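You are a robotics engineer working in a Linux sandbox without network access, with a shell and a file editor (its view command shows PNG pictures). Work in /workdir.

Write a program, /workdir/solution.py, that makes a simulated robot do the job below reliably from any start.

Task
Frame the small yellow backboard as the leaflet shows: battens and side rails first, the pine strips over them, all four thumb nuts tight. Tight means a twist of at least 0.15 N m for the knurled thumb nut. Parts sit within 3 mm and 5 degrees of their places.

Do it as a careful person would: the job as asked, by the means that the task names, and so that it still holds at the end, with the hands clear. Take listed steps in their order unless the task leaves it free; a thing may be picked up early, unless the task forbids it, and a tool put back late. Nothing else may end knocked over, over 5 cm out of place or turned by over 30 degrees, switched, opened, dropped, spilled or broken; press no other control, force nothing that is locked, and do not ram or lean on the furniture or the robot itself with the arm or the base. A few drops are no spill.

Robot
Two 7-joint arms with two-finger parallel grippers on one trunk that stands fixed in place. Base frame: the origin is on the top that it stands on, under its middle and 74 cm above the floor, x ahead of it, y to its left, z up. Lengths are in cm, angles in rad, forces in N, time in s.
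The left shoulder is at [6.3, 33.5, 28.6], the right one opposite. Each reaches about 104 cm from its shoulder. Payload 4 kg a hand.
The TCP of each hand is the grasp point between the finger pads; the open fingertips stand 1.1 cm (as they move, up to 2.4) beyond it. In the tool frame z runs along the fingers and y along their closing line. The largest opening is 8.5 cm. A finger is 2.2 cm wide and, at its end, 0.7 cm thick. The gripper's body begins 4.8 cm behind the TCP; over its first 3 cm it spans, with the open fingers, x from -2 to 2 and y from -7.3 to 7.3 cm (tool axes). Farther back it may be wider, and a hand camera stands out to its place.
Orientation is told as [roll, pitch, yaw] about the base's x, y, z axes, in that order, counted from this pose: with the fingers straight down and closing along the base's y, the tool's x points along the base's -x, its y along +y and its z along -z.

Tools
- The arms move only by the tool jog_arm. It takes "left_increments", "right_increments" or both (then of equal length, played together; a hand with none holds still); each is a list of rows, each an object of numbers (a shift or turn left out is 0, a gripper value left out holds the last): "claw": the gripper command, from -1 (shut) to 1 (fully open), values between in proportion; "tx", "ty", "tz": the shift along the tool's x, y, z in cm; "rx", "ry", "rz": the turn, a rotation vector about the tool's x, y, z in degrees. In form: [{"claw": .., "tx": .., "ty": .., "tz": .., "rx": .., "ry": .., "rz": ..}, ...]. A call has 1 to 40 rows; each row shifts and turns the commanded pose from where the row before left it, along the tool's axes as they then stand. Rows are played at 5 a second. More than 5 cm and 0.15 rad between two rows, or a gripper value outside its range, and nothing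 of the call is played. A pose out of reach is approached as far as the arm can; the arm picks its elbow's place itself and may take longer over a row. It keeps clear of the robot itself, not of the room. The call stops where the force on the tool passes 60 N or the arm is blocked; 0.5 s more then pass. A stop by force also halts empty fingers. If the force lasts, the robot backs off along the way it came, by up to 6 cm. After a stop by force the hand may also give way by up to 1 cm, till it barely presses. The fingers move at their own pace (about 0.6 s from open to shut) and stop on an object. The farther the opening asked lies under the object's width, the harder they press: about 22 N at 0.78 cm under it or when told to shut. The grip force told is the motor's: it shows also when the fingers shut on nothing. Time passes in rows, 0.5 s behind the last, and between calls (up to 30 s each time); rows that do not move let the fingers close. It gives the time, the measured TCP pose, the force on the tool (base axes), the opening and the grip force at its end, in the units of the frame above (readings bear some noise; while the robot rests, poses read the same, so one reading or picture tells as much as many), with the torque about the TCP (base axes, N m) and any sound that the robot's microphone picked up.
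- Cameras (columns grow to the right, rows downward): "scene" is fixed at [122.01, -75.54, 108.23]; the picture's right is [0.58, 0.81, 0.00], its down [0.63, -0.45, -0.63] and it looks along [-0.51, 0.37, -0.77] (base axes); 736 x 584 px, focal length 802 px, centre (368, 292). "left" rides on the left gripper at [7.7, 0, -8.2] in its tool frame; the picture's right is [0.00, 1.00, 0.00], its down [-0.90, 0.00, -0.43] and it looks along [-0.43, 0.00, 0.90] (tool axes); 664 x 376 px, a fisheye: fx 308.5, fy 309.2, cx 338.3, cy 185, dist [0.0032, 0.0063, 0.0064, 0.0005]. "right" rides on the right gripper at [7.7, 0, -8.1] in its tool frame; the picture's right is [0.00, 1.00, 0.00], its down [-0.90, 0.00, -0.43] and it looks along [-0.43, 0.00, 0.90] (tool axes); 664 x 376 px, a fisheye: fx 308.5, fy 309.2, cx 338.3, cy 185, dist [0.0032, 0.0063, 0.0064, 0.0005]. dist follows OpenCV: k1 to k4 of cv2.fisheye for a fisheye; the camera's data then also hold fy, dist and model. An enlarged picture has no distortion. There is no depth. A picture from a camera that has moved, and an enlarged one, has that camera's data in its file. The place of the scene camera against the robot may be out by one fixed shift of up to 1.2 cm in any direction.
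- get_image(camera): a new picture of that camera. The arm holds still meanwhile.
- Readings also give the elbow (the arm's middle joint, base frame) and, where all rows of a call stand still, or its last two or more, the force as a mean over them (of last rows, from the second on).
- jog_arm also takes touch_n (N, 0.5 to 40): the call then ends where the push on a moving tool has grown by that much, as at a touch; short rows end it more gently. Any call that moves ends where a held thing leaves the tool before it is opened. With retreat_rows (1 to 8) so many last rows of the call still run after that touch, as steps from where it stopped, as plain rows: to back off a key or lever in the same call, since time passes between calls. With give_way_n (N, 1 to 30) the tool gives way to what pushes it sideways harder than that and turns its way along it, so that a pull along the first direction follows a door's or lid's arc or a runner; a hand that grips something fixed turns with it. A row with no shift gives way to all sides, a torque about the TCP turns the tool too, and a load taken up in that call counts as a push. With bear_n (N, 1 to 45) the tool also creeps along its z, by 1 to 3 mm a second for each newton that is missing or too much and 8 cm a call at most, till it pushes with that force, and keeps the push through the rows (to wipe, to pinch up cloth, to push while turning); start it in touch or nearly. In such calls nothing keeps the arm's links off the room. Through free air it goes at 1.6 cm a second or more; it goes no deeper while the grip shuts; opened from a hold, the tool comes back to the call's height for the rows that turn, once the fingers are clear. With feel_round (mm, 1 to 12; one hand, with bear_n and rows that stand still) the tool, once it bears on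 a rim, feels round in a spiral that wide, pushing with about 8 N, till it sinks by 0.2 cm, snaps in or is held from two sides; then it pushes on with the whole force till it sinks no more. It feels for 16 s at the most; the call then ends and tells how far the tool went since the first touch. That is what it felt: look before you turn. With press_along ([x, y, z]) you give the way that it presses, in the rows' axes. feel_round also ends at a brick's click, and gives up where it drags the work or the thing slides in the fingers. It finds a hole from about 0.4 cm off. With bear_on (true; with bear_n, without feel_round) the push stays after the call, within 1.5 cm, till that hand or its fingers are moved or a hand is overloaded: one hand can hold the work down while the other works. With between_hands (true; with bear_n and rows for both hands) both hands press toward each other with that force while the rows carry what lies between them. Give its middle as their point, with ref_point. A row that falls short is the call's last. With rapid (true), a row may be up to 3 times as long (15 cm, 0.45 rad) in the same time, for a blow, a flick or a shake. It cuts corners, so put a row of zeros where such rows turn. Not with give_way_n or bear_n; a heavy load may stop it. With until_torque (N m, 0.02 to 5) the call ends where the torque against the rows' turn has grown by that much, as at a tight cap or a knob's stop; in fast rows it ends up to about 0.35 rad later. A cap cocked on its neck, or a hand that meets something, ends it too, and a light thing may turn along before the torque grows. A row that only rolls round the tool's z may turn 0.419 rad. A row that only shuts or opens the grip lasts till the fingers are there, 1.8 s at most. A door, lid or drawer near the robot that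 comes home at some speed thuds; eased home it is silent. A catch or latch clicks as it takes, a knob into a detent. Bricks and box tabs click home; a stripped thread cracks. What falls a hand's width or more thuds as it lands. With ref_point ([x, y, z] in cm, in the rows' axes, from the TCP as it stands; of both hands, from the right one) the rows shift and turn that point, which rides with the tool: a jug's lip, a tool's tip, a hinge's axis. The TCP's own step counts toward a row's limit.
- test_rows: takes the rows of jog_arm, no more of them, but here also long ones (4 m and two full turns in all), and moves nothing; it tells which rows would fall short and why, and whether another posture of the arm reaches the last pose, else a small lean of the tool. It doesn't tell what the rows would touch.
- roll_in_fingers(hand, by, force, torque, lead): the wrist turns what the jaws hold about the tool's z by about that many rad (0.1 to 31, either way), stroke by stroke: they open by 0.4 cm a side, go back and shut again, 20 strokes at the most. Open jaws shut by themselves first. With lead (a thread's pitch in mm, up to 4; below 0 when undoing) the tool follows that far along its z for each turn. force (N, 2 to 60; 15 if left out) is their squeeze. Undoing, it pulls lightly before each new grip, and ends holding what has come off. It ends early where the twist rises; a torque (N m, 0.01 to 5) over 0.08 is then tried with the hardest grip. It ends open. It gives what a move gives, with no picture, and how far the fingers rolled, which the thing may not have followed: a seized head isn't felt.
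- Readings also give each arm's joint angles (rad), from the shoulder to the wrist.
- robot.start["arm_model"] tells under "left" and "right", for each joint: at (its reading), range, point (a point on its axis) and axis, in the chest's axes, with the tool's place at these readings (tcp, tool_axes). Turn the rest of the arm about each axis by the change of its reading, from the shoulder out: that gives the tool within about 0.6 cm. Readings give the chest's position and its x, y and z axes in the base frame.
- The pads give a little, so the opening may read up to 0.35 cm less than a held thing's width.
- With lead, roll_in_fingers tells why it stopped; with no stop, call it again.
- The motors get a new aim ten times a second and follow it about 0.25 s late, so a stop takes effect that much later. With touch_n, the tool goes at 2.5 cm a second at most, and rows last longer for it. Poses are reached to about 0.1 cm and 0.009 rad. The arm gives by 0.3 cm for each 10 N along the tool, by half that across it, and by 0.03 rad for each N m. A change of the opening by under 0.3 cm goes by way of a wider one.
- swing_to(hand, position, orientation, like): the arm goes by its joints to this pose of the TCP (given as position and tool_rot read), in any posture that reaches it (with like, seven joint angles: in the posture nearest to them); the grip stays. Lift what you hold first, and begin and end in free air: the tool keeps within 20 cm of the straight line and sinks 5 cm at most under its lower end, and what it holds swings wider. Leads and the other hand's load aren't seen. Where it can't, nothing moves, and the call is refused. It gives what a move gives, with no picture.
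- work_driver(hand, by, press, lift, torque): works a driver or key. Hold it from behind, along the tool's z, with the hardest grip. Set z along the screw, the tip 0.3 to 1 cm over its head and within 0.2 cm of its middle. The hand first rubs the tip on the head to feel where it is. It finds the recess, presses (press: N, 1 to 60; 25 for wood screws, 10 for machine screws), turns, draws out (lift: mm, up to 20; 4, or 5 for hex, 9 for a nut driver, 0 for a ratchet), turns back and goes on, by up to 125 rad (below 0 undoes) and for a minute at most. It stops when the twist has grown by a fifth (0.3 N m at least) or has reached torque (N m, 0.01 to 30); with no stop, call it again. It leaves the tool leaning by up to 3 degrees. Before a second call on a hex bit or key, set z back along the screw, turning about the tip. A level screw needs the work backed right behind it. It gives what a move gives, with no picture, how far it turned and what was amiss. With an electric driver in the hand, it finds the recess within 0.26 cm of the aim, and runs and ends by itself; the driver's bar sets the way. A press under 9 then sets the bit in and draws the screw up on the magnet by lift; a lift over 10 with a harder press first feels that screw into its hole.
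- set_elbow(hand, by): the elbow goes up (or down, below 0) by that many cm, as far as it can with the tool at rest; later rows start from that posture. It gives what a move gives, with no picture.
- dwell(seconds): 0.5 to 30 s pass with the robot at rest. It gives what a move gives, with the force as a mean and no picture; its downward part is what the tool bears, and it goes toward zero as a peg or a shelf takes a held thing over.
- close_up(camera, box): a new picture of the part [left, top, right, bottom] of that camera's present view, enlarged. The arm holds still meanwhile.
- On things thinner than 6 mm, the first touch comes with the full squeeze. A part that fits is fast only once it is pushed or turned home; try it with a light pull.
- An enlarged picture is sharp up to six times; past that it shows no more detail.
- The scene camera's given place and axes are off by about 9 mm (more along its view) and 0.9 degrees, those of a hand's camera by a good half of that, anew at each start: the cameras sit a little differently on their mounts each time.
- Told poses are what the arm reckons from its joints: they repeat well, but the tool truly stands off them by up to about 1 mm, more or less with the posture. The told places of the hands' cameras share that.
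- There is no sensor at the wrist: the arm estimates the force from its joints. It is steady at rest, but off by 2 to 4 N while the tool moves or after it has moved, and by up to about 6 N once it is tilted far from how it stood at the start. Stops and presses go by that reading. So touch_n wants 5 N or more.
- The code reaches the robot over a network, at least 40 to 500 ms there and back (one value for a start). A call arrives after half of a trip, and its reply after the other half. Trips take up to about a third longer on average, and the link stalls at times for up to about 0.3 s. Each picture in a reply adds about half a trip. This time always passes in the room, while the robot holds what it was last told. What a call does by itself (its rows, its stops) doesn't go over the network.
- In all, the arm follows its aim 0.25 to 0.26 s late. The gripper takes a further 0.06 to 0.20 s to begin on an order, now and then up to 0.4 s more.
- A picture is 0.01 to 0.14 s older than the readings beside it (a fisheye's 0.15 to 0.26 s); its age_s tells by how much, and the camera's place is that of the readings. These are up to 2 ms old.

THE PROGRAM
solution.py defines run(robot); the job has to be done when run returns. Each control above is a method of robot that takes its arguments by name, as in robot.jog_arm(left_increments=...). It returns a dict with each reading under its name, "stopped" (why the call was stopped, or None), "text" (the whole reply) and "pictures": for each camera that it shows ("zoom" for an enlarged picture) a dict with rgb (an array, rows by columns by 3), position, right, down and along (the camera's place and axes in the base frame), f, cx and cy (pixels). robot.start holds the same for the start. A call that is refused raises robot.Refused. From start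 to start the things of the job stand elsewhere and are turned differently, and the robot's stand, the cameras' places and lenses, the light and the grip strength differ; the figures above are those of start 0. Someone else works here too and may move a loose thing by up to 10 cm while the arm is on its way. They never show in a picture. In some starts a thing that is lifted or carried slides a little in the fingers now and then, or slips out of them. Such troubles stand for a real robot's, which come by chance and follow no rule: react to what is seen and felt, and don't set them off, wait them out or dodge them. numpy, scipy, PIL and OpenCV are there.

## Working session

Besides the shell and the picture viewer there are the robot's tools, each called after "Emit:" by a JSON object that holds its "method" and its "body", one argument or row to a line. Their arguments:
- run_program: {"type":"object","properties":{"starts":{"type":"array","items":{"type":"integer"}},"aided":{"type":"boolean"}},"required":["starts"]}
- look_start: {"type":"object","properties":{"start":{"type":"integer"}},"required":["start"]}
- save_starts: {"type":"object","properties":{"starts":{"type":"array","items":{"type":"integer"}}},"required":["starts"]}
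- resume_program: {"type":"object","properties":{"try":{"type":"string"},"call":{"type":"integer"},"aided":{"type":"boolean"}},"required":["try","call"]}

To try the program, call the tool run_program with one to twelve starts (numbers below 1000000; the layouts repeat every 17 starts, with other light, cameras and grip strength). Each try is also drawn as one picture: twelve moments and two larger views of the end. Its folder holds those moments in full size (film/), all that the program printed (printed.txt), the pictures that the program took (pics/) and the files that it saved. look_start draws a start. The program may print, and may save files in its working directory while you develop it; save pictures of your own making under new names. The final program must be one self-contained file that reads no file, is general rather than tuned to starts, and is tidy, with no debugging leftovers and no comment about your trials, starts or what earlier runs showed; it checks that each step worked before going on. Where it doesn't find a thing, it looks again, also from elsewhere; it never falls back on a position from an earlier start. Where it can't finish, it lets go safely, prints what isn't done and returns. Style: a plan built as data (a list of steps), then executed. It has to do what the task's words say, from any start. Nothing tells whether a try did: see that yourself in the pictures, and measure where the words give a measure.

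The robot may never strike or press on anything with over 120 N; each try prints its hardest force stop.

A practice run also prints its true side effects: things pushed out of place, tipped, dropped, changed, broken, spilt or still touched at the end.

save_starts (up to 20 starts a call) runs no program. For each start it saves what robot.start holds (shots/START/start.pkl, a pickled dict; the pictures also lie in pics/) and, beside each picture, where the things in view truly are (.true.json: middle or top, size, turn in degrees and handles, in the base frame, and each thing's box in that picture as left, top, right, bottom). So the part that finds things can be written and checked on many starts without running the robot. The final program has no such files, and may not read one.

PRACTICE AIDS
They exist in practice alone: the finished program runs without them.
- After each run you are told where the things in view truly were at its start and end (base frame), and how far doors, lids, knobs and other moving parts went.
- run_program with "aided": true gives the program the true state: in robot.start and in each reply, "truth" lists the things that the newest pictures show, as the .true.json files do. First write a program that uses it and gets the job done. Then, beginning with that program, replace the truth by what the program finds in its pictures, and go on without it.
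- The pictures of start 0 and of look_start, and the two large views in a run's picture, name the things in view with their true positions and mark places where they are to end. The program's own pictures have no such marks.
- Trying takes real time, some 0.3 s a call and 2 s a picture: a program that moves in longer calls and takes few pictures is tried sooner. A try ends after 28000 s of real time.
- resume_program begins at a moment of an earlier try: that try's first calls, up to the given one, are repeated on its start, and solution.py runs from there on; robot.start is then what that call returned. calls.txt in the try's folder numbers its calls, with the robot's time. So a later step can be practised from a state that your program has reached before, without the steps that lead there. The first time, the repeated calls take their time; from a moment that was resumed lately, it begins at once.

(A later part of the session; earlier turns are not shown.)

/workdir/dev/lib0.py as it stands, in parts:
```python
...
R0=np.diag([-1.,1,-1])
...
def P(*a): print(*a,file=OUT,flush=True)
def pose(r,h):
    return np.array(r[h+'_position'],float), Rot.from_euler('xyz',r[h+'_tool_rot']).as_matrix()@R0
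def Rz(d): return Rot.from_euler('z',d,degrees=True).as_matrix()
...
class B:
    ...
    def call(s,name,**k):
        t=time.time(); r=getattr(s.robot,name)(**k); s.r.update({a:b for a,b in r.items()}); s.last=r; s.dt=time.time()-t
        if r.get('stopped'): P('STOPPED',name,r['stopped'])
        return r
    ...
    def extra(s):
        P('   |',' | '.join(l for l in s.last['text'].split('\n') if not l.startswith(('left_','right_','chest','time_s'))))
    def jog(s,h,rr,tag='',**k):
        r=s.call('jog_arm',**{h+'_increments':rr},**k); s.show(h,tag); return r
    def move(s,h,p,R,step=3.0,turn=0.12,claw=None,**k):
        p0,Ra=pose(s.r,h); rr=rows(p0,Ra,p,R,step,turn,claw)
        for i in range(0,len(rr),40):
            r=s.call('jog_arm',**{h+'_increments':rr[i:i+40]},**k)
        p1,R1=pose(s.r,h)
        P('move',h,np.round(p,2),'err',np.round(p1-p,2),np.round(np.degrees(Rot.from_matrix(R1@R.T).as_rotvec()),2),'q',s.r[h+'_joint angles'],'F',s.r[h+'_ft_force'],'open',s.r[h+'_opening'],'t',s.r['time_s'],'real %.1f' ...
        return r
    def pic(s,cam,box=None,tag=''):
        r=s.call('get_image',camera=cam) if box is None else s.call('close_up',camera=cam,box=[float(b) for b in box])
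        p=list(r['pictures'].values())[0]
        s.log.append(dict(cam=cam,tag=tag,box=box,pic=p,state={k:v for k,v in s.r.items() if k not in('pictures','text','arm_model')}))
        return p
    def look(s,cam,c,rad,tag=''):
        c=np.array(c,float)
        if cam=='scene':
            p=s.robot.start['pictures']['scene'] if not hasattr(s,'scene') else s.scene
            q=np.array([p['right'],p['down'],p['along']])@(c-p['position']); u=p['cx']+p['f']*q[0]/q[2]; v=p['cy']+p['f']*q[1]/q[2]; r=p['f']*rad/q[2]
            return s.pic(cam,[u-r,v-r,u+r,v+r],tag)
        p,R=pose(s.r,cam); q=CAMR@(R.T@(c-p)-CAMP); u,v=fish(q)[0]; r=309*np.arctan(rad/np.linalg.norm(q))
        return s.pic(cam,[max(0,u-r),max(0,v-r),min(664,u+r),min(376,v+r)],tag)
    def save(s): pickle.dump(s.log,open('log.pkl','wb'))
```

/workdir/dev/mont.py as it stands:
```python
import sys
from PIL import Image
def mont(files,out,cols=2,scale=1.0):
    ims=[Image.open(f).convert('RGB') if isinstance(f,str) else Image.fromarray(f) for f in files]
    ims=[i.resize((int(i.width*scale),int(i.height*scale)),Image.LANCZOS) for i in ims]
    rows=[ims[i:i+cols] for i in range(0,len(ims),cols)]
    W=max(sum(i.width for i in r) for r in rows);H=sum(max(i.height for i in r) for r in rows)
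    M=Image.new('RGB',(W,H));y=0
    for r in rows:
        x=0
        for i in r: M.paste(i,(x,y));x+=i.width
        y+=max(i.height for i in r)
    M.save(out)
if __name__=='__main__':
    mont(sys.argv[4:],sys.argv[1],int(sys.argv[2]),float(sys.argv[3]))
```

```bash
cd /workdir; d=$(ls -d runs/* | tail -1); cat $d/out.txt | cut -c1-170;  python3 dev/mont.py dev/m0.png 5 0.55 $d/pics/*zoom.png
```

```text
STOPPED jog_arm stopped in row 6 (left hand): the arm was blocked (upper arm on something outside); the commanded pose is now the measured one
move left [35 35 38] err [ 12.76 -21.43  -3.55] [-0.12 -0.34 -0.8 ] q [-0.206, 0.606, -1.215, 1.276, 0.565, 1.614, 2.248] F [1.7, 3.4, 1.3] open 8.53 t 3.5 real 3.7
move right [ 52 -16  18] err [-0.02  0.1  -0.07] [-0.04  0.11  0.28] q [0.871, 0.656, 0.862, 1.569, -0.527, 1.166, -2.688] F [0.1, 0.5, 0.2] open 8.53 t 6.5 real 2.8
move right [ 52 -16  18] err [-0.07 -0.05  0.07] [-0.   -0.11 -0.29] q [0.937, 0.7, 1.0, 1.576, -0.618, 1.21, -2.967] F [0.1, -0.2, -0.9] open 8.53 t 7.8 real 2.0
zero [51.96, -16.08, 18.07] [0.002, 0.0, -0.004] F [0.0, -0.3, -0.5] M [0.06, -0.1, 0.02] open 8.53 0.0 t 8.8 real 0.9
zero [51.96, -16.08, 18.07] [0.002, -0.002, -0.004] F [-0.3, -0.2, -0.3] M [0.11, -0.14, 0.0] open 8.53 0.0 t 9.7 real 1.0
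zero [51.96, -16.08, 18.07] [0.002, -0.002, -0.004] F [-0.6, 0.2, -0.3] M [0.04, -0.2, 0.03] open 8.53 0.1 t 10.5 real 0.8
y+.05 [52.04, -15.98, 18.09] [0.002, -0.002, -0.004] F [-0.6, 0.2, -0.7] M [0.06, -0.26, -0.01] open 8.53 0.1 t 11.4 real 0.9
y+.05 [51.91, -15.95, 18.06] [0.0, -0.002, -0.004] F [-0.9, 0.9, -0.1] M [-0.12, -0.2, -0.02] open 8.53 0.0 t 12.3 real 1.0
y+.05 [51.92, -15.96, 18.07] [0.002, 0.0, -0.004] F [-1.0, 0.9, -0.1] M [-0.07, -0.26, -0.03] open 8.53 0.1 t 13.2 real 1.6
y+.05 [51.97, -15.85, 18.06] [0.002, 0.0, -0.004] F [-0.8, 0.6, -0.5] M [-0.1, -0.32, 0.05] open 8.53 0.1 t 14.1 real 0.9
y+.05 [51.97, -15.86, 18.06] [0.002, 0.0, -0.004] F [-0.8, 0.8, 0.0] M [-0.11, -0.31, 0.07] open 8.53 0.1 t 15.0 real 1.0
y+.05 [51.91, -15.69, 18.05] [0.002, -0.002, -0.004] F [-0.4, 0.4, 0.0] M [-0.05, -0.11, 0.02] open 8.53 0.2 t 15.9 real 1.0
y-.05 [51.91, -15.71, 18.05] [0.002, 0.0, -0.004] F [-0.3, 0.8, 0.1] M [-0.12, -0.09, 0.03] open 8.53 0.2 t 16.8 real 0.9
y-.05 [51.97, -15.86, 18.04] [0.002, 0.0, -0.004] F [0.3, 0.3, 0.5] M [-0.02, -0.03, -0.06] open 8.53 0.0 t 17.6 real 0.9
y-.05 [51.97, -15.85, 18.04] [0.002, -0.002, -0.004] F [0.7, 0.3, 0.6] M [-0.04, 0.06, -0.05] open 8.53 0.0 t 18.5 real 1.6
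y-.05 [51.92, -15.97, 18.04] [0.002, -0.002, -0.004] F [1.4, 0.5, -0.1] M [-0.09, 0.2, -0.15] open 8.53 0.1 t 19.4 real 0.9
x+.02 [51.92, -15.96, 18.04] [0.002, -0.002, -0.004] F [1.0, 0.5, -0.3] M [-0.11, 0.18, -0.1] open 8.53 0.1 t 20.4 real 1.0
x+.02 [51.92, -15.96, 18.04] [0.002, -0.002, -0.004] F [1.2, 0.8, 0.0] M [-0.09, 0.18, -0.1] open 8.53 0.1 t 21.2 real 0.8
x+.02 [52.04, -15.92, 18.04] [0.0, 0.0, -0.004] F [1.8, 1.6, 0.6] M [-0.13, 0.21, 0.03] open 8.53 0.0 t 22.1 real 0.9
x+.02 [52.04, -15.91, 18.07] [0.002, -0.002, -0.004] F [1.6, 1.4, 0.4] M [-0.15, 0.11, 0.08] open 8.53 0.2 t 23.0 real 0.9
down1 [51.99, -16.01, 17.03] [0.0, 0.0, -0.004] F [1.0, 0.3, 1.5] M [0.01, 0.16, 0.05] open 8.53 0.0 t 24.7 real 2.5
down1 [52.02, -15.99, 16.06] [0.0, 0.0, -0.004] F [0.8, 0.2, 1.3] M [-0.08, 0.02, 0.03] open 8.53 0.1 t 26.4 real 1.7
down1 [52.09, -15.94, 15.07] [0.0, 0.0, -0.004] F [1.3, 0.2, 0.6] M [0.05, 0.11, 0.05] open 8.53 0.1 t 28.1 real 1.8
down1 [52.04, -15.94, 13.98] [0.0, 0.0, -0.004] F [0.8, 0.1, 1.1] M [0.01, 0.05, 0.11] open 8.53 0.0 t 29.8 real 2.4
down1 [52.08, -15.9, 13.01] [0.002, 0.0, -0.004] F [1.0, 0.4, 0.3] M [-0.02, 0.05, 0.05] open 8.53 0.1 t 31.5 real 1.7
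up1 [52.05, -15.94, 14.07] [0.002, -0.002, -0.004] F [1.6, -0.6, 1.0] M [0.08, 0.07, 0.02] open 8.53 0.0 t 32.4 real 0.9
up1 [52.02, -15.94, 15.12] [0.002, -0.002, -0.004] F [1.6, 0.4, 0.1] M [-0.04, 0.08, 0.03] open 8.53 0.0 t 33.3 real 1.0
up1 [52.03, -15.92, 16.11] [0.0, -0.002, -0.002] F [1.6, -0.2, 0.4] M [0.11, 0.21, -0.1] open 8.53 0.2 t 34.1 real 1.6
dwell [52.03, -15.97, 16.09] [0.002, 0.0, -0.003] F [1.6, -0.5, 0.2] M [0.16, 0.18, -0.01] open 8.53 0.0 t 37.9 real 3.3
down touch [52.06, -15.94, 15.11] [0.002, 0.0, -0.003] F [1.4, 0.9, -0.2] M [-0.03, 0.07, 0.09] open 8.53 0.1 t 39.0 real 1.2
down touch [52.02, -15.92, 14.03] [0.0, 0.0, -0.003] F [0.7, 0.6, 0.2] M [0.04, 0.0, 0.08] open 8.53 0.1 t 40.0 real 1.8
rz.1 [52.03, -15.9, 14.07] [0.002, 0.0, -0.003] F [0.5, 0.3, 0.4] M [0.09, -0.02, -0.01] open 8.53 0.1 t 40.9 real 0.9
rz.1 [52.03, -15.9, 14.07] [0.002, 0.0, -0.003] F [0.5, 0.5, 0.7] M [0.08, 0.01, -0.06] open 8.53 0.0 t 41.8 real 0.8
rz.1 [52.03, -15.9, 14.06] [0.002, -0.002, -0.012] F [0.8, 0.4, 0.3] M [0.02, -0.06, 0.0] open 8.53 0.1 t 42.7 real 0.9
move right [ 50.  -12.5  22. ] err [ 0.01 -0.02  0.01] [-0.   -0.11 -0.17] q [1.105, 0.721, 1.204, 1.529, -0.682, 1.363, -2.986] F [1.4, -0.1, 0.3] open 8.53 t 44.0 real 
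pic real 2.2935798168182373
move right [ 52.  -12.5  20. ] err [ 0.03 -0.04  0.08] [0.06 0.1  0.62] q [0.932, 0.667, 0.894, 1.485, -0.534, 1.248, -2.054] F [0.7, -0.6, 0.3] open 8.53 t 46.7 real 2.7
pic real 1.6977636814117432
move right [ 52.  -12.5  20. ] err [ 0.03  0.07 -0.04] [-0.1   0.4   0.09] q [0.799, 0.606, 0.639, 1.475, -0.374, 1.192, -1.152] F [1.8, 0.7, 0.9] open 8.53 t 49.5 real 2
pic real 2.533860921859741
move right [ 54.  -12.5  22. ] err [-0.01 -0.16  0.06] [ 0.11 -0.17 -0.21] q [0.614, 0.578, 0.365, 1.374, -0.209, 1.225, -0.236] F [1.8, 0.5, -0.6] open 8.53 t 52.5 real 
pic real 1.624779462814331
move right [ 52.  -12.5  22. ] err [-0.05  0.07 -0.08] [ 0.07 -0.15 -0.12] q [0.466, 0.527, 0.079, 1.438, -0.042, 1.176, 0.836] F [2.1, 1.0, -0.7] open 8.53 t 55.6 real 3
pic real 2.145004987716675
move right [ 52.  -12.5  20. ] err [ 0.05 -0.06 -0.02] [-0.1   0.06 -0.23] q [0.723, 0.579, 0.504, 1.478, -0.291, 1.161, -0.698] F [1.1, 0.0, 0.2] open 8.53 t 59.6 real 3
move right [ 66 -14   9] err [0.01 0.06 0.07] [ 0.13 -0.01  0.33] q [0.621, 1.04, 0.778, 1.061, -0.688, 1.279, -2.014] F [1.7, 0.3, 0.4] open 8.53 t 63.1 real 3.8
pic real 2.1261203289031982
move right [ 72 -20  20] err [-0.12  0.   -0.02] [-0.4   0.   -0.29] q [0.436, 1.11, 1.098, 0.576, -0.93, 1.721, -3.07] F [1.4, -0.2, 1.0] open 8.53 t 67.2 real 2.6
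move right [ 74 -22  20] err [0.03 0.05 0.02] [0.17 0.12 0.47] q [0.295, 1.154, 0.962, 0.353, -0.874, 1.775, -1.915] F [0.9, 1.1, 0.1] open 8.53 t 70.4 real 3.1
move right [ 58 -28   8] err [-0.03  0.14 -0.09] [ 0.1  -0.22  0.02] q [0.646, 0.942, 1.012, 1.574, -0.869, 1.122, -1.342] F [0.9, 0.7, 1.0] open 8.53 t 72.9 real 2.4
```

View /workdir/dev/m0.png

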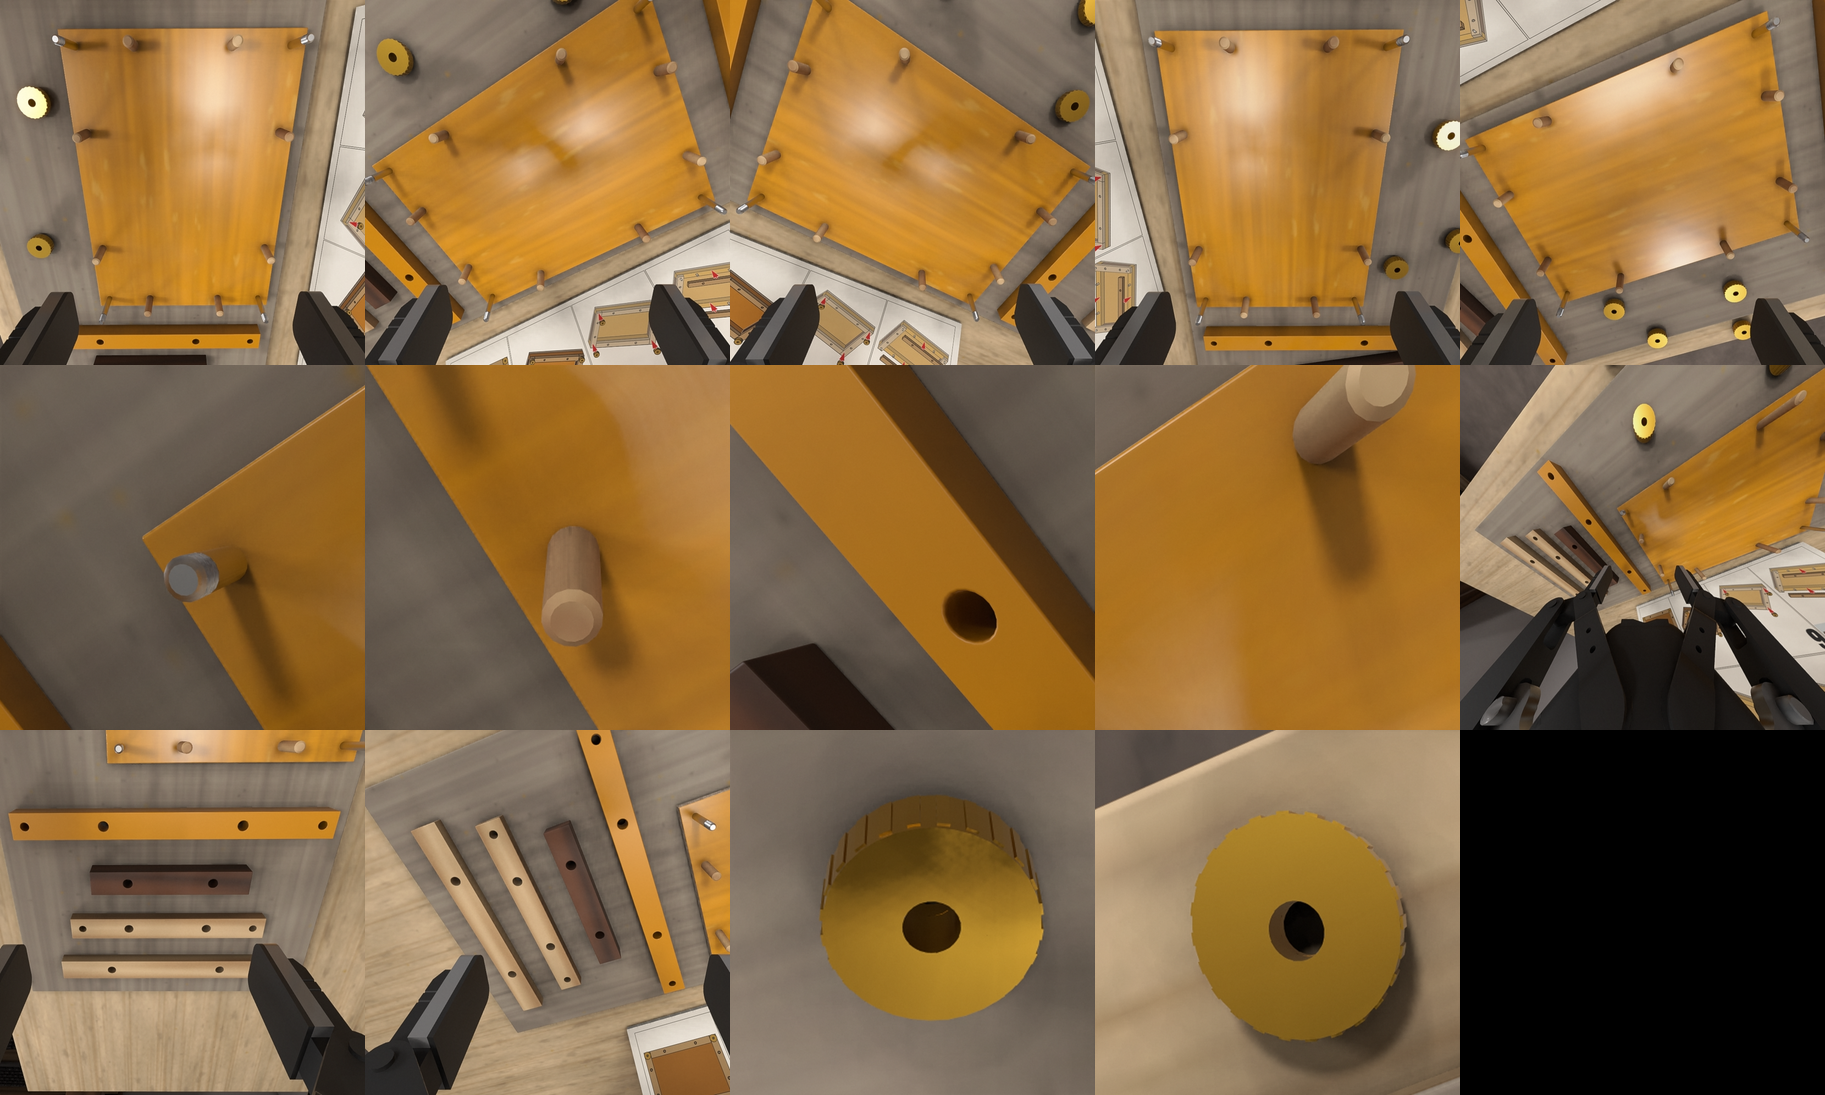

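```bash
cd /workdir
cat > dev/dims.py <<'EOF'
import numpy as np,pickle,cv2,sys
from scipy.spatial.transform import Rotation as Rot
from scipy.optimize import least_squares
L=pickle.load(open('runs/004_start1/log.pkl','rb'))
def circle(c,r,n):
    a=np.arange(n)*2*np.pi/n; return c+np.c_[r*np.cos(a),r*np.sin(a),0*a],np.c_[-np.sin(a),np.cos(a),0*a]
def line(a,b,n):
    a=np.array(a,float);b=np.array(b,float);s=(np.arange(n)+.5)/n; return a+s[:,None]*(b-a),np.tile((b-a)/np.linalg.norm(b-a),(n,1))
D0=dict(bt=1.7,dx=7.,dy=4.3,sx=12.8,sy=8.8,dh=4.6,dr=.4,dt=.28,dc=.15,sh=5.9,sr=.3,st=.2,sc=.1,bx=14,by=10,hr=.45,hs=.36,hx=7,hy=4.3,hsx=12.8,hsy=8.8,nr=1.25,nh=.33,n1x=57.8,n1y=-28.1,n2x=57.6,n2y=-35.3)
names=list(D0)
def model(d,cam):
    E=[];C=np.array([52,-12.5,0])
    cs=[(-1,-1),(1,-1),(1,1),(-1,1)]
    for i in range(4):
        a,b=cs[i],cs[(i+1)%4]; E.append(line(C+[a[0]*d['bx'],a[1]*d['by'],d['bt']],C+[b[0]*d['bx'],b[1]*d['by'],d['bt']],40))
    for a,b in cs:
        for x,y,h,r,t,c in ((d['dx'],d['sy'],d['dh'],d['dr'],d['dt'],d['dc']),(d['sx'],d['dy'],d['dh'],d['dr'],d['dt'],d['dc']),(d['sx'],d['sy'],d['sh'],d['sr'],d['st'],d['sc'])):
            p=C+[a*x,b*y,0]; E.append(circle(p+[0,0,h],t,12)); E.append(circle(p+[0,0,h-c],r,12))
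            v=(cam-p)[:2]; v/=np.linalg.norm(v); w=np.array([-v[1],v[0],0])
            for s in(-1,1): E.append(line(p+s*r*w+[0,0,d['bt']+.2],p+s*r*w+[0,0,h-c-.1],8))
            a0=np.arctan2(v[1],v[0])+np.linspace(-1,1,5); E.append((p+np.c_[r*np.cos(a0),r*np.sin(a0),0*a0+d['bt']],np.c_[-np.sin(a0),np.cos(a0),0*a0]))
    for x,z,l,hs in ((71,2.7,28,(('hx','hr'),('hsx','hs'))),(76.5,2.7,15.1,(('hy','hr'),)),(82,2.1,20,(('hy','hr'),('hsy','hs'))),(87.5,2.1,23.1,(('hx','hr'),))):
        for a,b in hs:
            for s in(-1,1): E.append(circle(np.array([x,-17+s*d[a],z]),d[b],16))
        for s in(-1,1):
            E.append(line([x+s*1.2,-17-l/2,z],[x+s*1.2,-17+l/2,z],20)); E.append(line([x-1.2,-17+s*l/2,z],[x+1.2,-17+s*l/2,z],5))
    for p in([d['n1x'],d['n1y'],2.1],[d['n2x'],d['n2y'],1.2]):
        E.append(circle(np.array(p),d['nr'],24));E.append(circle(np.array(p),d['nh'],16))
    return np.vstack([e[0] for e in E]),np.vstack([e[1] for e in E])
V=[l['pic'] for l in L if l['pic']['f']>400]
groups=[];last=None
for p in V:
    if last is None or np.linalg.norm(p['position']-last)>.5: groups.append(len(set(groups)))
    else: groups.append(groups[-1])
    last=p['position']
G=max(groups)+1
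def camera(i,x):
    p=V[i];R=np.array([p['right'],p['down'],p['along']]);u,_,vt=np.linalg.svd(R);R=u@vt
    e=x[:6]+x[6+6*groups[i]:12+6*groups[i]]
    return Rot.from_rotvec(e[3:]).as_matrix()@R,p['position']+R.T@e[:3]
def proj(i,x,P):
    R,c=camera(i,x);q=(P-c)@R.T;p=V[i];return np.c_[p['cx']+p['f']*q[:,0]/q[:,2],p['cy']+p['f']*q[:,1]/q[:,2]],q[:,2]
def dd(x): return dict(zip(names,np.array(list(D0.values()))+x[6+6*G:]))
x=np.zeros(6+6*G+len(D0));sig=np.r_[[.5]*3,[.02]*3,([.05]*3+[.001]*3)*G,[.3]*len(D0)]
for it,reach in enumerate([1.0,.8,.6,.4,.3,.2,.15,.1,.08,.06,.05,.05]):
    M=[]
    for i,p in enumerate(V):
        if it<5 and p['f']>800: continue
        cam=camera(i,x)[1];P,T=model(dd(x),cam);uv,z=proj(i,x,P);t=proj(i,x,P+.01*T)[0]-uv;t/=np.linalg.norm(t,axis=1)[:,None];n=np.c_[-t[:,1],t[:,0]]
        ok=np.where((z>1)&(uv>10).all(1)&(uv<654).all(1))[0]
        if it<3: ok=ok[(ok<160)|(ok>=160+12*45)]
        if not len(ok): continue
        r=np.maximum(2,reach*p['f']/z[ok]);s=np.linspace(-1,1,41)[None]*r[:,None]
        img=cv2.GaussianBlur(p['rgb'].astype(np.float32),(0,0),max(.7,np.median(r)/15))
        pr=cv2.remap(img,(uv[ok,0,None]+s*n[ok,0,None]-.5).astype(np.float32),(uv[ok,1,None]+s*n[ok,1,None]-.5).astype(np.float32),cv2.INTER_CUBIC)
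        g=np.linalg.norm(pr[:,2:]-pr[:,:-2],axis=2)/(r[:,None]/10);s=s[:,1:-1]
        k=(g*np.exp(-(s/r[:,None])**2)*np.c_[0*r,(g[:,1:-1]>g[:,2:])&(g[:,1:-1]>=g[:,:-2]),0*r]).argmax(1);a=np.arange(len(k));good=(k>0)&(g[a,k]>2)
        M.append((i,cam,ok[good],(uv[ok]+s[a,k][:,None]*n[ok])[good],n[ok][good],np.minimum(1,g[a,k][good]/10)))
    def res(x):
        return np.concatenate([w*((proj(i,x,model(dd(x),cam)[0][ok])[0]-tg)*n).sum(1)/max(1,V[i]['f']/800) for i,cam,ok,tg,n,w in M]+[x/sig*.5])
    r=least_squares(res,x,loss='cauchy',f_scale=max(.4,reach*5),max_nfev=4,x_scale=sig);x=r.x
    print(reach,np.median(abs(r.fun)))
print({k:round(float(v),3) for k,v in dd(x).items()});print(x[:6].round(4));print(x[6:6+6*G].reshape(-1,6).round(4))
ims=[]
for i,p in enumerate(V):
    im=p['rgb'].copy();uv,z=proj(i,x,model(dd(x),camera(i,x)[1])[0])
    for u in uv[z>1]:
        if abs(u).max()<2000: cv2.circle(im,(int(u[0]),int(u[1])),1,(0,0,255),-1)
    ims.append(im)
sys.path.insert(0,'dev');from mont import mont
mont([ims[i] for i in (0,5,6,7,9,11)],'dev/m0.png',3,.8)
EOF
time python3 dev/dims.py
```

```text
1.0 0.6870721107052353
0.8 0.2496979651153149
0.6 0.11645438896395569
0.4 0.5077379102480092
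0.3 0.40585841791508503
0.2 0.37702909722711947
0.15 0.3085110187809056
0.1 0.26361208431310634
0.08 0.28199546635150763
0.06 0.2898833245038964
0.05 0.28604018837212775
0.05 0.28604018837212775
{'bt': 1.804, 'dx': 6.817, 'dy': 4.001, 'sx': 12.802, 'sy': 8.79, 'dh': 4.574, 'dr': 0.395, 'dt': 0.391, 'dc': -0.012, 'sh': 5.946, 'sr': 0.286, 'st': 0.202, 'sc': 0.111, 'bx': 13.983, 'by': 9.988, 'hr': 0.462, 'hs': 0.377, 'hx': 6.888, 'hy': 4.0, 'hsx': 12.813, 'hsy': 8.807, 'nr': 1.257, 'nh': 0.321, 'n1x': 57.795, 'n1y': -28.103, 'n2x': 57.575, 'n2y': -35.208}
[-0.1561 -0.1014  0.1333  0.0009 -0.0004  0.0003]
[[ 9.570e-02 -6.550e-02 -2.310e-02  1.500e-03  1.900e-03 -5.100e-03]
 [-1.050e-02 -4.900e-03  5.420e-02 -4.000e-04 -3.000e-04 -1.600e-03]
 [-5.020e-02 -4.020e-02  3.190e-02  7.000e-04  1.000e-04 -1.300e-03]
 [ 4.870e-02 -9.130e-02 -7.800e-03  1.000e-04  1.000e-04 -1.300e-03]
 [ 2.920e-02 -6.460e-02 -4.210e-02 -1.300e-03  3.000e-04 -1.400e-03]
 [-1.110e-02  4.420e-02  1.330e-02 -3.000e-03 -2.000e-04 -5.100e-03]
 [-2.100e-03 -2.230e-02  2.000e-02 -2.200e-03  5.000e-04 -3.800e-03]
 [-2.030e-02  4.130e-02 -1.000e-02  6.000e-04 -9.000e-04  3.000e-04]
 [-9.500e-03  1.300e-03  1.763e-01 -7.000e-04  3.000e-04  1.100e-03]]
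real	0m55.917s
user	0m57.862s
sys	0m0.287s
```

View /workdir/dev/m0.png

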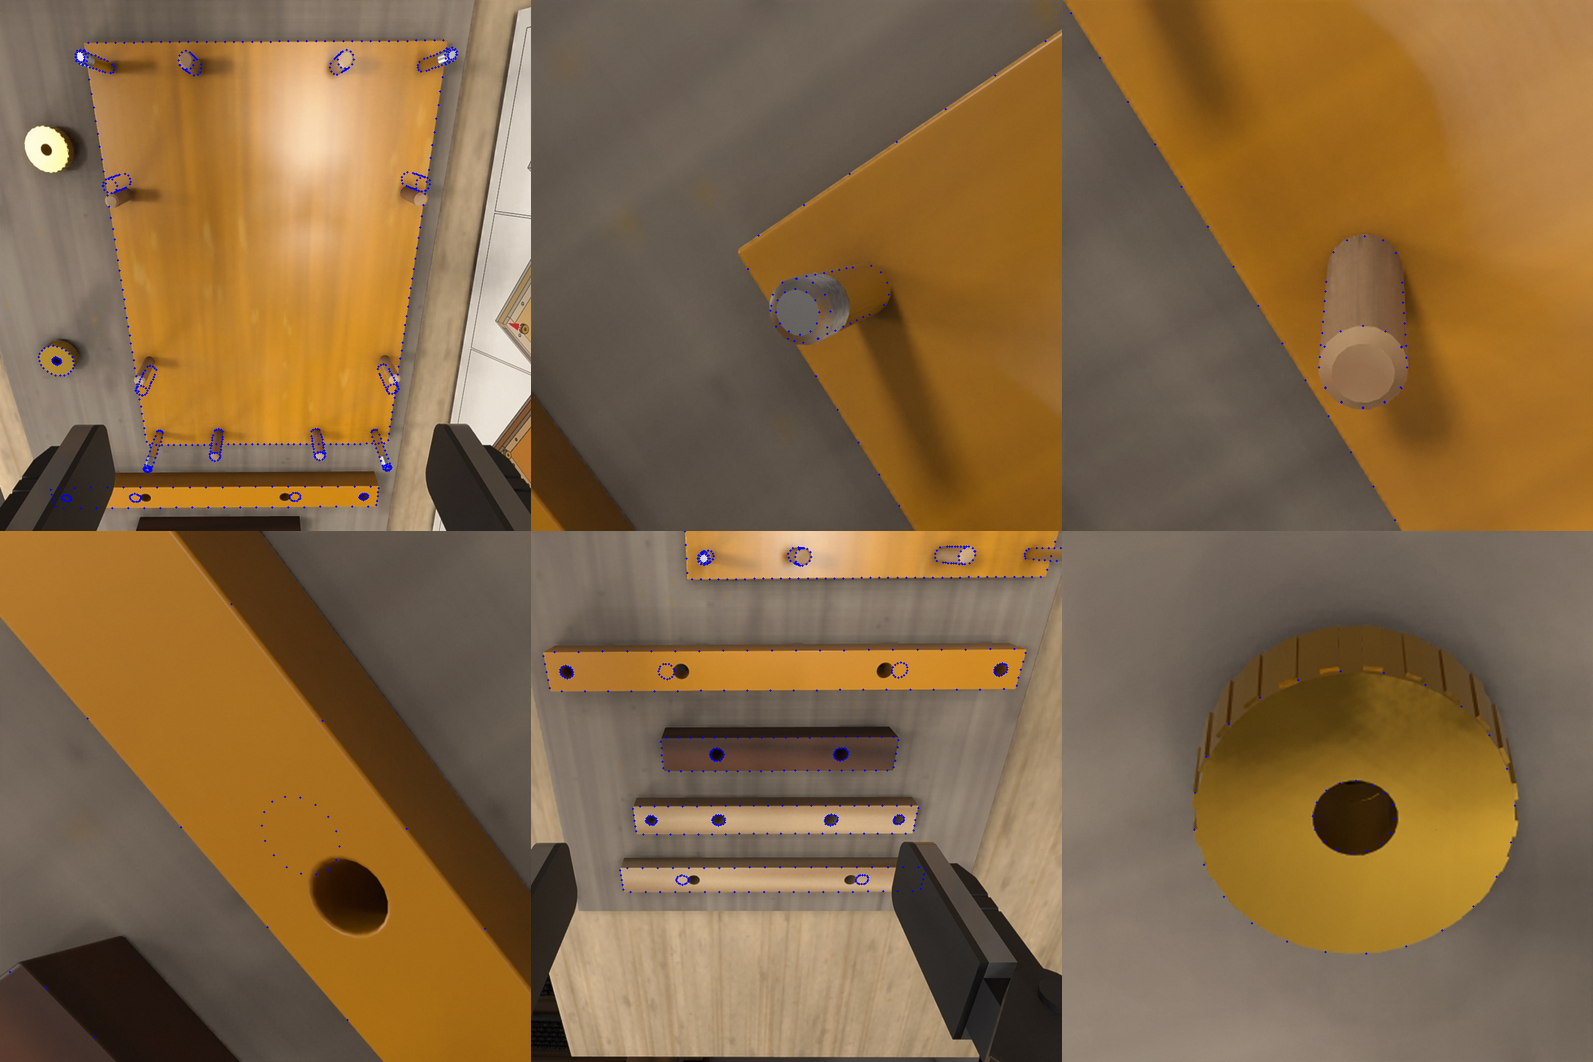

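```bash
cd /workdir; sed -i 's/D0=dict(bt=1.7,dx=7.,dy=4.3,sx=12.8,sy=8.8,dh=4.6,dr=.4,dt=.28,dc=.15/D0=dict(bt=1.8,dx=6.,dy=4.,sx=12.8,sy=8.8,dh=4.7,dr=.4,dt=.28,dc=.12/; s/hx=7,hy=4.3/hx=6,hy=4/; s/\[.3\]\*len(D0)/[.1]*len(D0)/; s/if it<5 and p\[.f.\]>800/if it<4 and p["f"]>800/; s/(it<3: ok)/\1/; s/if it<3: ok=/if it<0: ok=/; s/\[1.0,.8,.6,.4,.3,.2,.15,.1,.08,.06,.05,.05\]/[.6,.4,.3,.2,.2,.12,.08,.05,.05]/' dev/dims.py; python3 dev/dims.py | tail -14; python3 - <<'EOF'
import pickle,numpy as np
L=pickle.load(open('/workdir/runs/004_start1/log.pkl','rb'))
from scipy.spatial.transform import Rotation as Rot
for l in L:
    p=l['pic'];s=l['state'];R=Rot.from_euler('xyz',s['right_tool_rot']).as_matrix()@np.diag([-1,1,-1.])
    C=np.array([p['right'],p['down'],p['along']])
    print((R.T@(p['position']-s['right_position'])).round(3),(C@R).round(4).tolist(),p['f'],p['age_s'])
EOF
```

```text
0.06 0.2898833245038964
0.05 0.28604018837212775
0.05 0.28604018837212775
{'bt': 1.804, 'dx': 6.817, 'dy': 4.001, 'sx': 12.802, 'sy': 8.79, 'dh': 4.574, 'dr': 0.395, 'dt': 0.391, 'dc': -0.012, 'sh': 5.946, 'sr': 0.286, 'st': 0.202, 'sc': 0.111, 'bx': 13.983, 'by': 9.988, 'hr': 0.462, 'hs': 0.377, 'hx': 6.888, 'hy': 4.0, 'hsx': 12.813, 'hsy': 8.807, 'nr': 1.257, 'nh': 0.321, 'n1x': 57.795, 'n1y': -28.103, 'n2x': 57.575, 'n2y': -35.208}
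[-0.1561 -0.1014  0.1333  0.0009 -0.0004  0.0003]
[[ 9.570e-02 -6.550e-02 -2.310e-02  1.500e-03  1.900e-03 -5.100e-03]
 [-1.050e-02 -4.900e-03  5.420e-02 -4.000e-04 -3.000e-04 -1.600e-03]
 [-5.020e-02 -4.020e-02  3.190e-02  7.000e-04  1.000e-04 -1.300e-03]
 [ 4.870e-02 -9.130e-02 -7.800e-03  1.000e-04  1.000e-04 -1.300e-03]
 [ 2.920e-02 -6.460e-02 -4.210e-02 -1.300e-03  3.000e-04 -1.400e-03]
 [-1.110e-02  4.420e-02  1.330e-02 -3.000e-03 -2.000e-04 -5.100e-03]
 [-2.100e-03 -2.230e-02  2.000e-02 -2.200e-03  5.000e-04 -3.800e-03]
 [-2.030e-02  4.130e-02 -1.000e-02  6.000e-04 -9.000e-04  3.000e-04]
 [-9.500e-03  1.300e-03  1.763e-01 -7.000e-04  3.000e-04  1.100e-03]]
[ 7.674 -0.073 -8.125] [[0.0028, 1.0, -0.0014], [-0.903, 0.0019, -0.4299], [-0.4299, 0.0025, 0.903]] 537.1 0.241
[ 7.711  0.035 -8.12 ] [[-0.0015, 1.0, 0.0007], [-0.9024, -0.001, -0.431], [-0.4309, -0.0012, 0.9024]] 492.6 0.209
[ 7.709  0.049 -8.115] [[-0.0026, 1.0, 0.0016], [-0.9029, -0.0017, -0.4297], [-0.4297, -0.0026, 0.903]] 489.8 0.237
[ 7.654 -0.064 -8.117] [[-0.0007, 1.0, 0.0003], [-0.9031, -0.0005, -0.4294], [-0.4294, -0.0006, 0.9031]] 538.3 0.225
[ 7.669e+00  3.000e-03 -8.105e+00] [[-0.0017, 1.0, 0.0001], [-0.903, -0.0014, -0.4297], [-0.4297, -0.0008, 0.9029]] 525.5 0.236
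[ 7.697  0.033 -8.115] [[0.0016, 1.0, -0.0013], [-0.9028, 0.0009, -0.4303], [-0.4302, 0.0019, 0.9027]] 1361.0 0.24
[ 7.694  0.047 -8.105] [[0.0026, 1.0, -0.0013], [-0.9027, 0.0019, -0.4304], [-0.4303, 0.0023, 0.9027]] 1857.7 0.24
[ 7.694  0.047 -8.125] [[0.0027, 1.0, -0.0012], [-0.9026, 0.002, -0.4306], [-0.4306, 0.0023, 0.9026]] 1366.0 0.216
[ 7.694  0.047 -8.135] [[0.0028, 1.0, -0.0012], [-0.9026, 0.0021, -0.4308], [-0.4308, 0.0023, 0.9025]] 1579.4 0.216
[ 7.694  0.047 -8.135] [[0.0028, 1.0, -0.0012], [-0.9026, 0.0021, -0.4308], [-0.4307, 0.0023, 0.9025]] 154.8 0.216
[ 7.691  0.055 -8.131] [[0.0012, 1.0, -0.0006], [-0.9017, 0.0009, -0.4324], [-0.4324, 0.0011, 0.9016]] 543.6 0.217
[ 7.739  0.022 -8.045] [[-0.0031, 0.9999, -0.0013], [-0.9022, -0.0033, -0.4312], [-0.4312, -0.0001, 0.9023]] 538.9 0.232
[ 7.713 -0.019 -8.153] [[-0.0016, 1.0, 0.0005], [-0.9025, -0.0012, -0.4304], [-0.4304, -0.0012, 0.9026]] 2477.0 0.24
[ 7.71  -0.028 -8.153] [[-0.0019, 1.0, 0.0], [-0.9029, -0.0017, -0.4297], [-0.4296, -0.0008, 0.9029]] 2030.3 0.22sed: -e expression #1, char 271: invalid reference \1 on 's' command's RHS
```

```bash
cd /workdir; python3 - <<'EOF'
s=open('dev/dims.py').read()
s=s.replace("bt=1.7,dx=7.,dy=4.3,sx=12.8,sy=8.8,dh=4.6,dr=.4,dt=.28,dc=.15","bt=1.8,dx=6.,dy=4.,sx=12.8,sy=8.8,dh=4.7,dr=.4,dt=.28,dc=.12").replace("hx=7,hy=4.3","hx=6,hy=4").replace("[.3]*len(D0)","[.1]*len(D0)").replace("if it<5 and","if it<3 and").replace("if it<3: ok=","if it<0: ok=").replace("[1.0,.8,.6,.4,.3,.2,.15,.1,.08,.06,.05,.05]","[.6,.4,.3,.2,.2,.1,.06,.04,.04]")
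open('dev/dims.py','w').write(s)
EOF
python3 dev/dims.py | tail -12
```

```text
0.04 0.2000000000000145
{'bt': 1.814, 'dx': 6.0, 'dy': 3.997, 'sx': 12.796, 'sy': 8.796, 'dh': 4.609, 'dr': 0.396, 'dt': 0.393, 'dc': -0.001, 'sh': 5.947, 'sr': 0.281, 'st': 0.202, 'sc': 0.108, 'bx': 13.98, 'by': 9.986, 'hr': 0.462, 'hs': 0.377, 'hx': 6.006, 'hy': 4.002, 'hsx': 12.816, 'hsy': 8.81, 'nr': 1.268, 'nh': 0.334, 'n1x': 57.794, 'n1y': -28.097, 'n2x': 57.609, 'n2y': -35.276}
[-0.1615 -0.1418  0.145   0.0012 -0.0005 -0.0014]
[[ 9.240e-02 -1.220e-02 -3.500e-02  1.000e-03  1.900e-03 -3.500e-03]
 [-1.750e-02  2.480e-02  3.790e-02 -4.000e-04 -4.000e-04 -1.000e-04]
 [-6.130e-02  1.830e-02  1.910e-02 -2.000e-04 -3.000e-04  3.000e-04]
 [ 5.530e-02 -4.760e-02 -1.750e-02 -3.000e-04  3.000e-04  5.000e-04]
 [ 2.840e-02  8.700e-03 -4.850e-02 -2.600e-03  4.000e-04  4.000e-04]
 [-8.000e-04  2.270e-02  3.170e-02  1.100e-03 -1.000e-04 -1.800e-03]
 [ 2.100e-03  3.170e-02  2.400e-03 -3.000e-03  7.000e-04 -2.300e-03]
 [-4.100e-02  8.600e-02 -3.320e-02  1.000e-04 -1.700e-03  1.800e-03]
 [-1.360e-02 -7.460e-02  1.501e-01  6.300e-03 -1.000e-04 -8.000e-04]]
```

```bash
cd /workdir
python3 - <<'EOF'
import pickle
for s in range(17):
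    d=pickle.load(open(f'/workdir/shots/{s}/start.pkl','rb'))
    print(s,d['left_joint angles'],d['left_elbow'],d['left_tool_rot'][2],'|',d['right_joint angles'],d['right_tool_rot'][2])
EOF
cat dev/lib0.py > solution.py; cat >> solution.py <<'EOF'
def cl(w): return w/4.25-1
def run(robot):
    b=B(robot); h='right'
    p,R=pose(b.r,'left'); b.move('left',[p[0],p[1],40],R); b.move('left',[32,14,42],R0)
    b.move(h,[52,-28,18],Rz(90)@R0)
    def J(rr,tag,**k):
        b.call('jog_arm',right_increments=rr,**k); r=b.r; P(tag,r['right_position'],r['right_tool_rot'],r['right_joint angles'],r['right_ft_force'])
    J([{}]*3,'z')
    for i in range(10): J([dict(ty=0.03)],'y')
    for i in range(8): J([dict(rz=0.15)],'rz')
    for i in range(6): J([dict(rz=-0.15)],'-rz')
    for w in (8.5,5,3.3,2.4,0.2):
        b.move(h,[52,-12.5,5.5],Rz(90)@R0,claw=cl(w)); b.jog(h,[dict(tz=.1)]*30,'touch %.1f'%w,touch_n=5); b.extra(); b.jog(h,[dict(tz=-1)],'up')
    b.move(h,[52,-12.5,12],Rz(90)@R0)
    b.move(h,[71,-17,12],Rz(90)@R0,claw=cl(3.6))
    b.move(h,[71,-17,3.6],Rz(90)@R0,step=1); b.pic(h)
    b.jog(h,[dict(claw=-1)],'grip'); b.extra(); b.look('scene',[71,-17,3],6)
    b.move(h,[71,-17,10],Rz(90)@R0,step=1); b.pic(h); b.pic(h,[200,0,476,376])
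    b.move(h,[52,-21.3,10],Rz(180)@R0)
    b.move(h,[52,-23.8,9.2],Rz(180)@R0); b.pic(h,[200,0,476,376])
    b.move(h,[52,-21.3,9.2],Rz(180)@R0); J([{}]*3,'z');  b.pic(h,[200,0,476,376])
    for i in range(5):
        r=b.jog(h,[dict(tz=.2)]*5,'insert',touch_n=10); b.extra()
        if r['stopped']: break
    b.look('scene',[52,-21,3],17)
    b.jog(h,[dict(claw=cl(4))],'open'); b.jog(h,[dict(tz=-2)]*4,'up'); b.look('scene',[52,-21,3],17)
    b.save()
EOF
```

```text
0 [0.562, 0.731, -0.145, 0.747, 0.096, 1.669, 2.482] [30.01, 18.49, 59.92] 0.0 | [0.005, 0.473, 0.773, 1.306, -0.325, 1.491, -2.405] 0.0
1 [0.412, 0.654, -0.304, 0.89, 0.183, 1.618, 2.494] [29.61, 23.3, 62.1] 0.0 | [0.433, 0.431, 1.089, 1.501, -0.382, 1.44, -2.473] 0.0
2 [0.559, 0.73, -0.145, 0.784, 0.096, 1.634, 2.48] [30.01, 18.59, 60.0] 0.0 | [0.346, 0.515, 1.037, 1.4, -0.44, 1.471, -2.466] 0.0
3 [0.576, 0.754, -0.154, 0.724, 0.103, 1.669, 2.463] [30.4, 17.79, 59.29] 0.002 | [0.525, 0.281, 1.183, 1.541, -0.262, 1.494, -2.48] -0.002
4 [0.473, 0.52, -0.283, 1.375, 0.145, 1.269, 2.377] [24.69, 24.0, 65.2] 0.0 | [0.014, 0.517, 0.712, 1.347, -0.335, 1.396, -2.452] 0.0
5 [0.48, 0.714, -0.279, 0.89, 0.182, 1.557, 2.447] [30.6, 20.8, 60.5] 0.0 | [0.433, 0.387, 1.1, 1.513, -0.346, 1.452, -2.466] -0.002
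6 [0.595, 0.431, -0.328, 1.501, 0.143, 1.234, 2.197] [20.69, 23.7, 66.91] 0.002 | [-0.073, 0.422, 0.62, 1.513, -0.251, 1.286, -2.419] 0.0
7 [0.583, 0.778, -0.194, 0.757, 0.134, 1.614, 2.426] [30.88, 17.19, 58.6] 0.0 | [0.115, 0.312, 0.698, 1.688, -0.213, 1.218, -2.51] 0.0
8 [0.541, 0.703, -0.134, 0.82, 0.086, 1.621, 2.503] [29.51, 19.51, 60.7] 0.0 | [2.023, -0.524, 1.265, 1.791, 0.501, 1.531, 2.316] -0.002
9 [0.499, 0.726, -0.276, 0.824, 0.182, 1.607, 2.442] [30.7, 20.2, 60.1] 0.0 | [0.436, 0.29, 1.044, 1.7, -0.262, 1.302, -2.482] 0.0
10 [0.564, 0.749, -0.176, 0.707, 0.12, 1.693, 2.464] [30.41, 18.21, 59.51] 0.0 | [1.92, -0.571, 1.133, 1.801, 0.511, 1.602, 2.302] 0.002
11 [0.616, 0.442, -0.307, 1.51, 0.136, 1.213, 2.197] [20.8, 23.19, 66.71] 0.002 | [1.888, -0.707, 1.234, 1.758, 0.663, 1.639, 2.449] 0.002
12 [0.356, 0.641, -0.365, 0.972, 0.215, 1.56, 2.485] [29.59, 24.8, 62.5] 0.0 | [2.093, -0.731, 1.353, 1.723, 0.71, 1.599, 2.356] -0.002
13 [0.716, 0.354, -0.08, 1.545, 0.03, 1.246, 2.342] [17.3, 23.91, 68.1] -0.002 | [0.445, 0.55, 0.96, 1.459, -0.452, 1.368, -2.606] -0.002
14 [0.805, 0.438, -0.056, 1.466, 0.024, 1.239, 2.278] [18.69, 20.48, 66.7] 0.0 | [0.138, 0.23, 0.707, 1.686, -0.155, 1.283, -2.541] 0.0
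15 [0.164, 0.862, -0.714, 0.86, 0.522, 1.56, 2.457] [37.41, 28.51, 56.29] 0.0 | [-1.258, 0.089, -0.194, 1.726, 0.017, 1.328, -2.079] 0.0
16 [0.562, 0.733, -0.147, 0.824, 0.098, 1.59, 2.473] [30.1, 18.49, 59.92] 0.0 | [0.449, 0.335, 1.042, 1.719, -0.302, 1.264, -2.482] -0.003
```

Emit:
{"method": "run_program", "body": {
  "starts": [1]
}}

```text
start 1: the program ran to its end; ended at 96 s after 67 calls; force stops 0; side effects: none; picture: runs/005_start1/film.png
truly, at the start (base frame, cm): small yellow backboard middle [52.0, -12.5, 3.4], turned 0.0 degrees; yellow frame batten middle [33.0, -17.0, 1.8], turned 90.0 degrees; yellow frame batten middle [71.0, -17.0, 1.8], turned 90.0 degrees; brown side rail middle [27.3, -22.1, 1.8], turned -79.0 degrees; brown side rail middle [76.5, -17.0, 1.8], turned 90.0 degrees; short pine cover strip middle [22.0, -17.0, 1.5], turned 90.0 degrees; short pine cover strip middle [82.0, -17.0, 1.5], turned 90.0 degrees; long pine cover strip middle [16.5, -17.0, 1.5], turned 90.0 degrees; long pine cover strip middle [87.5, -17.0, 1.5], turned 90.0 degrees; knurled thumb nut middle [43.4, -25.6, 1.5], turned 73.0 degrees; knurled thumb nut middle [46.8, -31.9, 1.5], turned -175.0 degrees; knurled thumb nut middle [57.6, -35.3, 0.6], turned 59.0 degrees; knurled thumb nut middle [57.8, -28.1, 1.5], turned 79.0 degrees; picture frame leaflet middle [57.0, 12.2, 13.3], turned 3.0 degrees; frame work board middle [52.0, -17.0, 0.5], turned 0.0 degrees
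truly, at the end (base frame, cm): small yellow backboard middle [52.0, -12.5, 3.4], turned 0.0 degrees; yellow frame batten middle [33.0, -17.0, 1.8], turned 90.0 degrees; yellow frame batten middle [71.1, -17.0, 1.8], turned 89.0 degrees; brown side rail middle [27.3, -22.1, 1.8], turned -79.0 degrees; brown side rail middle [76.5, -17.0, 1.8], turned 90.0 degrees; short pine cover strip middle [22.0, -17.0, 1.5], turned 90.0 degrees; short pine cover strip middle [82.0, -17.0, 1.5], turned 90.0 degrees; long pine cover strip middle [16.5, -17.0, 1.5], turned 90.0 degrees; long pine cover strip middle [87.5, -17.0, 1.5], turned 90.0 degrees; knurled thumb nut middle [43.4, -25.6, 1.5], turned 73.0 degrees; knurled thumb nut middle [46.8, -31.9, 1.5], turned -175.0 degrees; knurled thumb nut middle [57.6, -35.3, 0.6], turned 59.0 degrees; knurled thumb nut middle [57.8, -28.1, 1.5], turned 79.0 degrees; frame work board middle [52.0, -17.0, 0.5], turned 0.0 degrees; picture frame leaflet middle [57.0, 12.2, 13.3], turned 3.0 degrees
```

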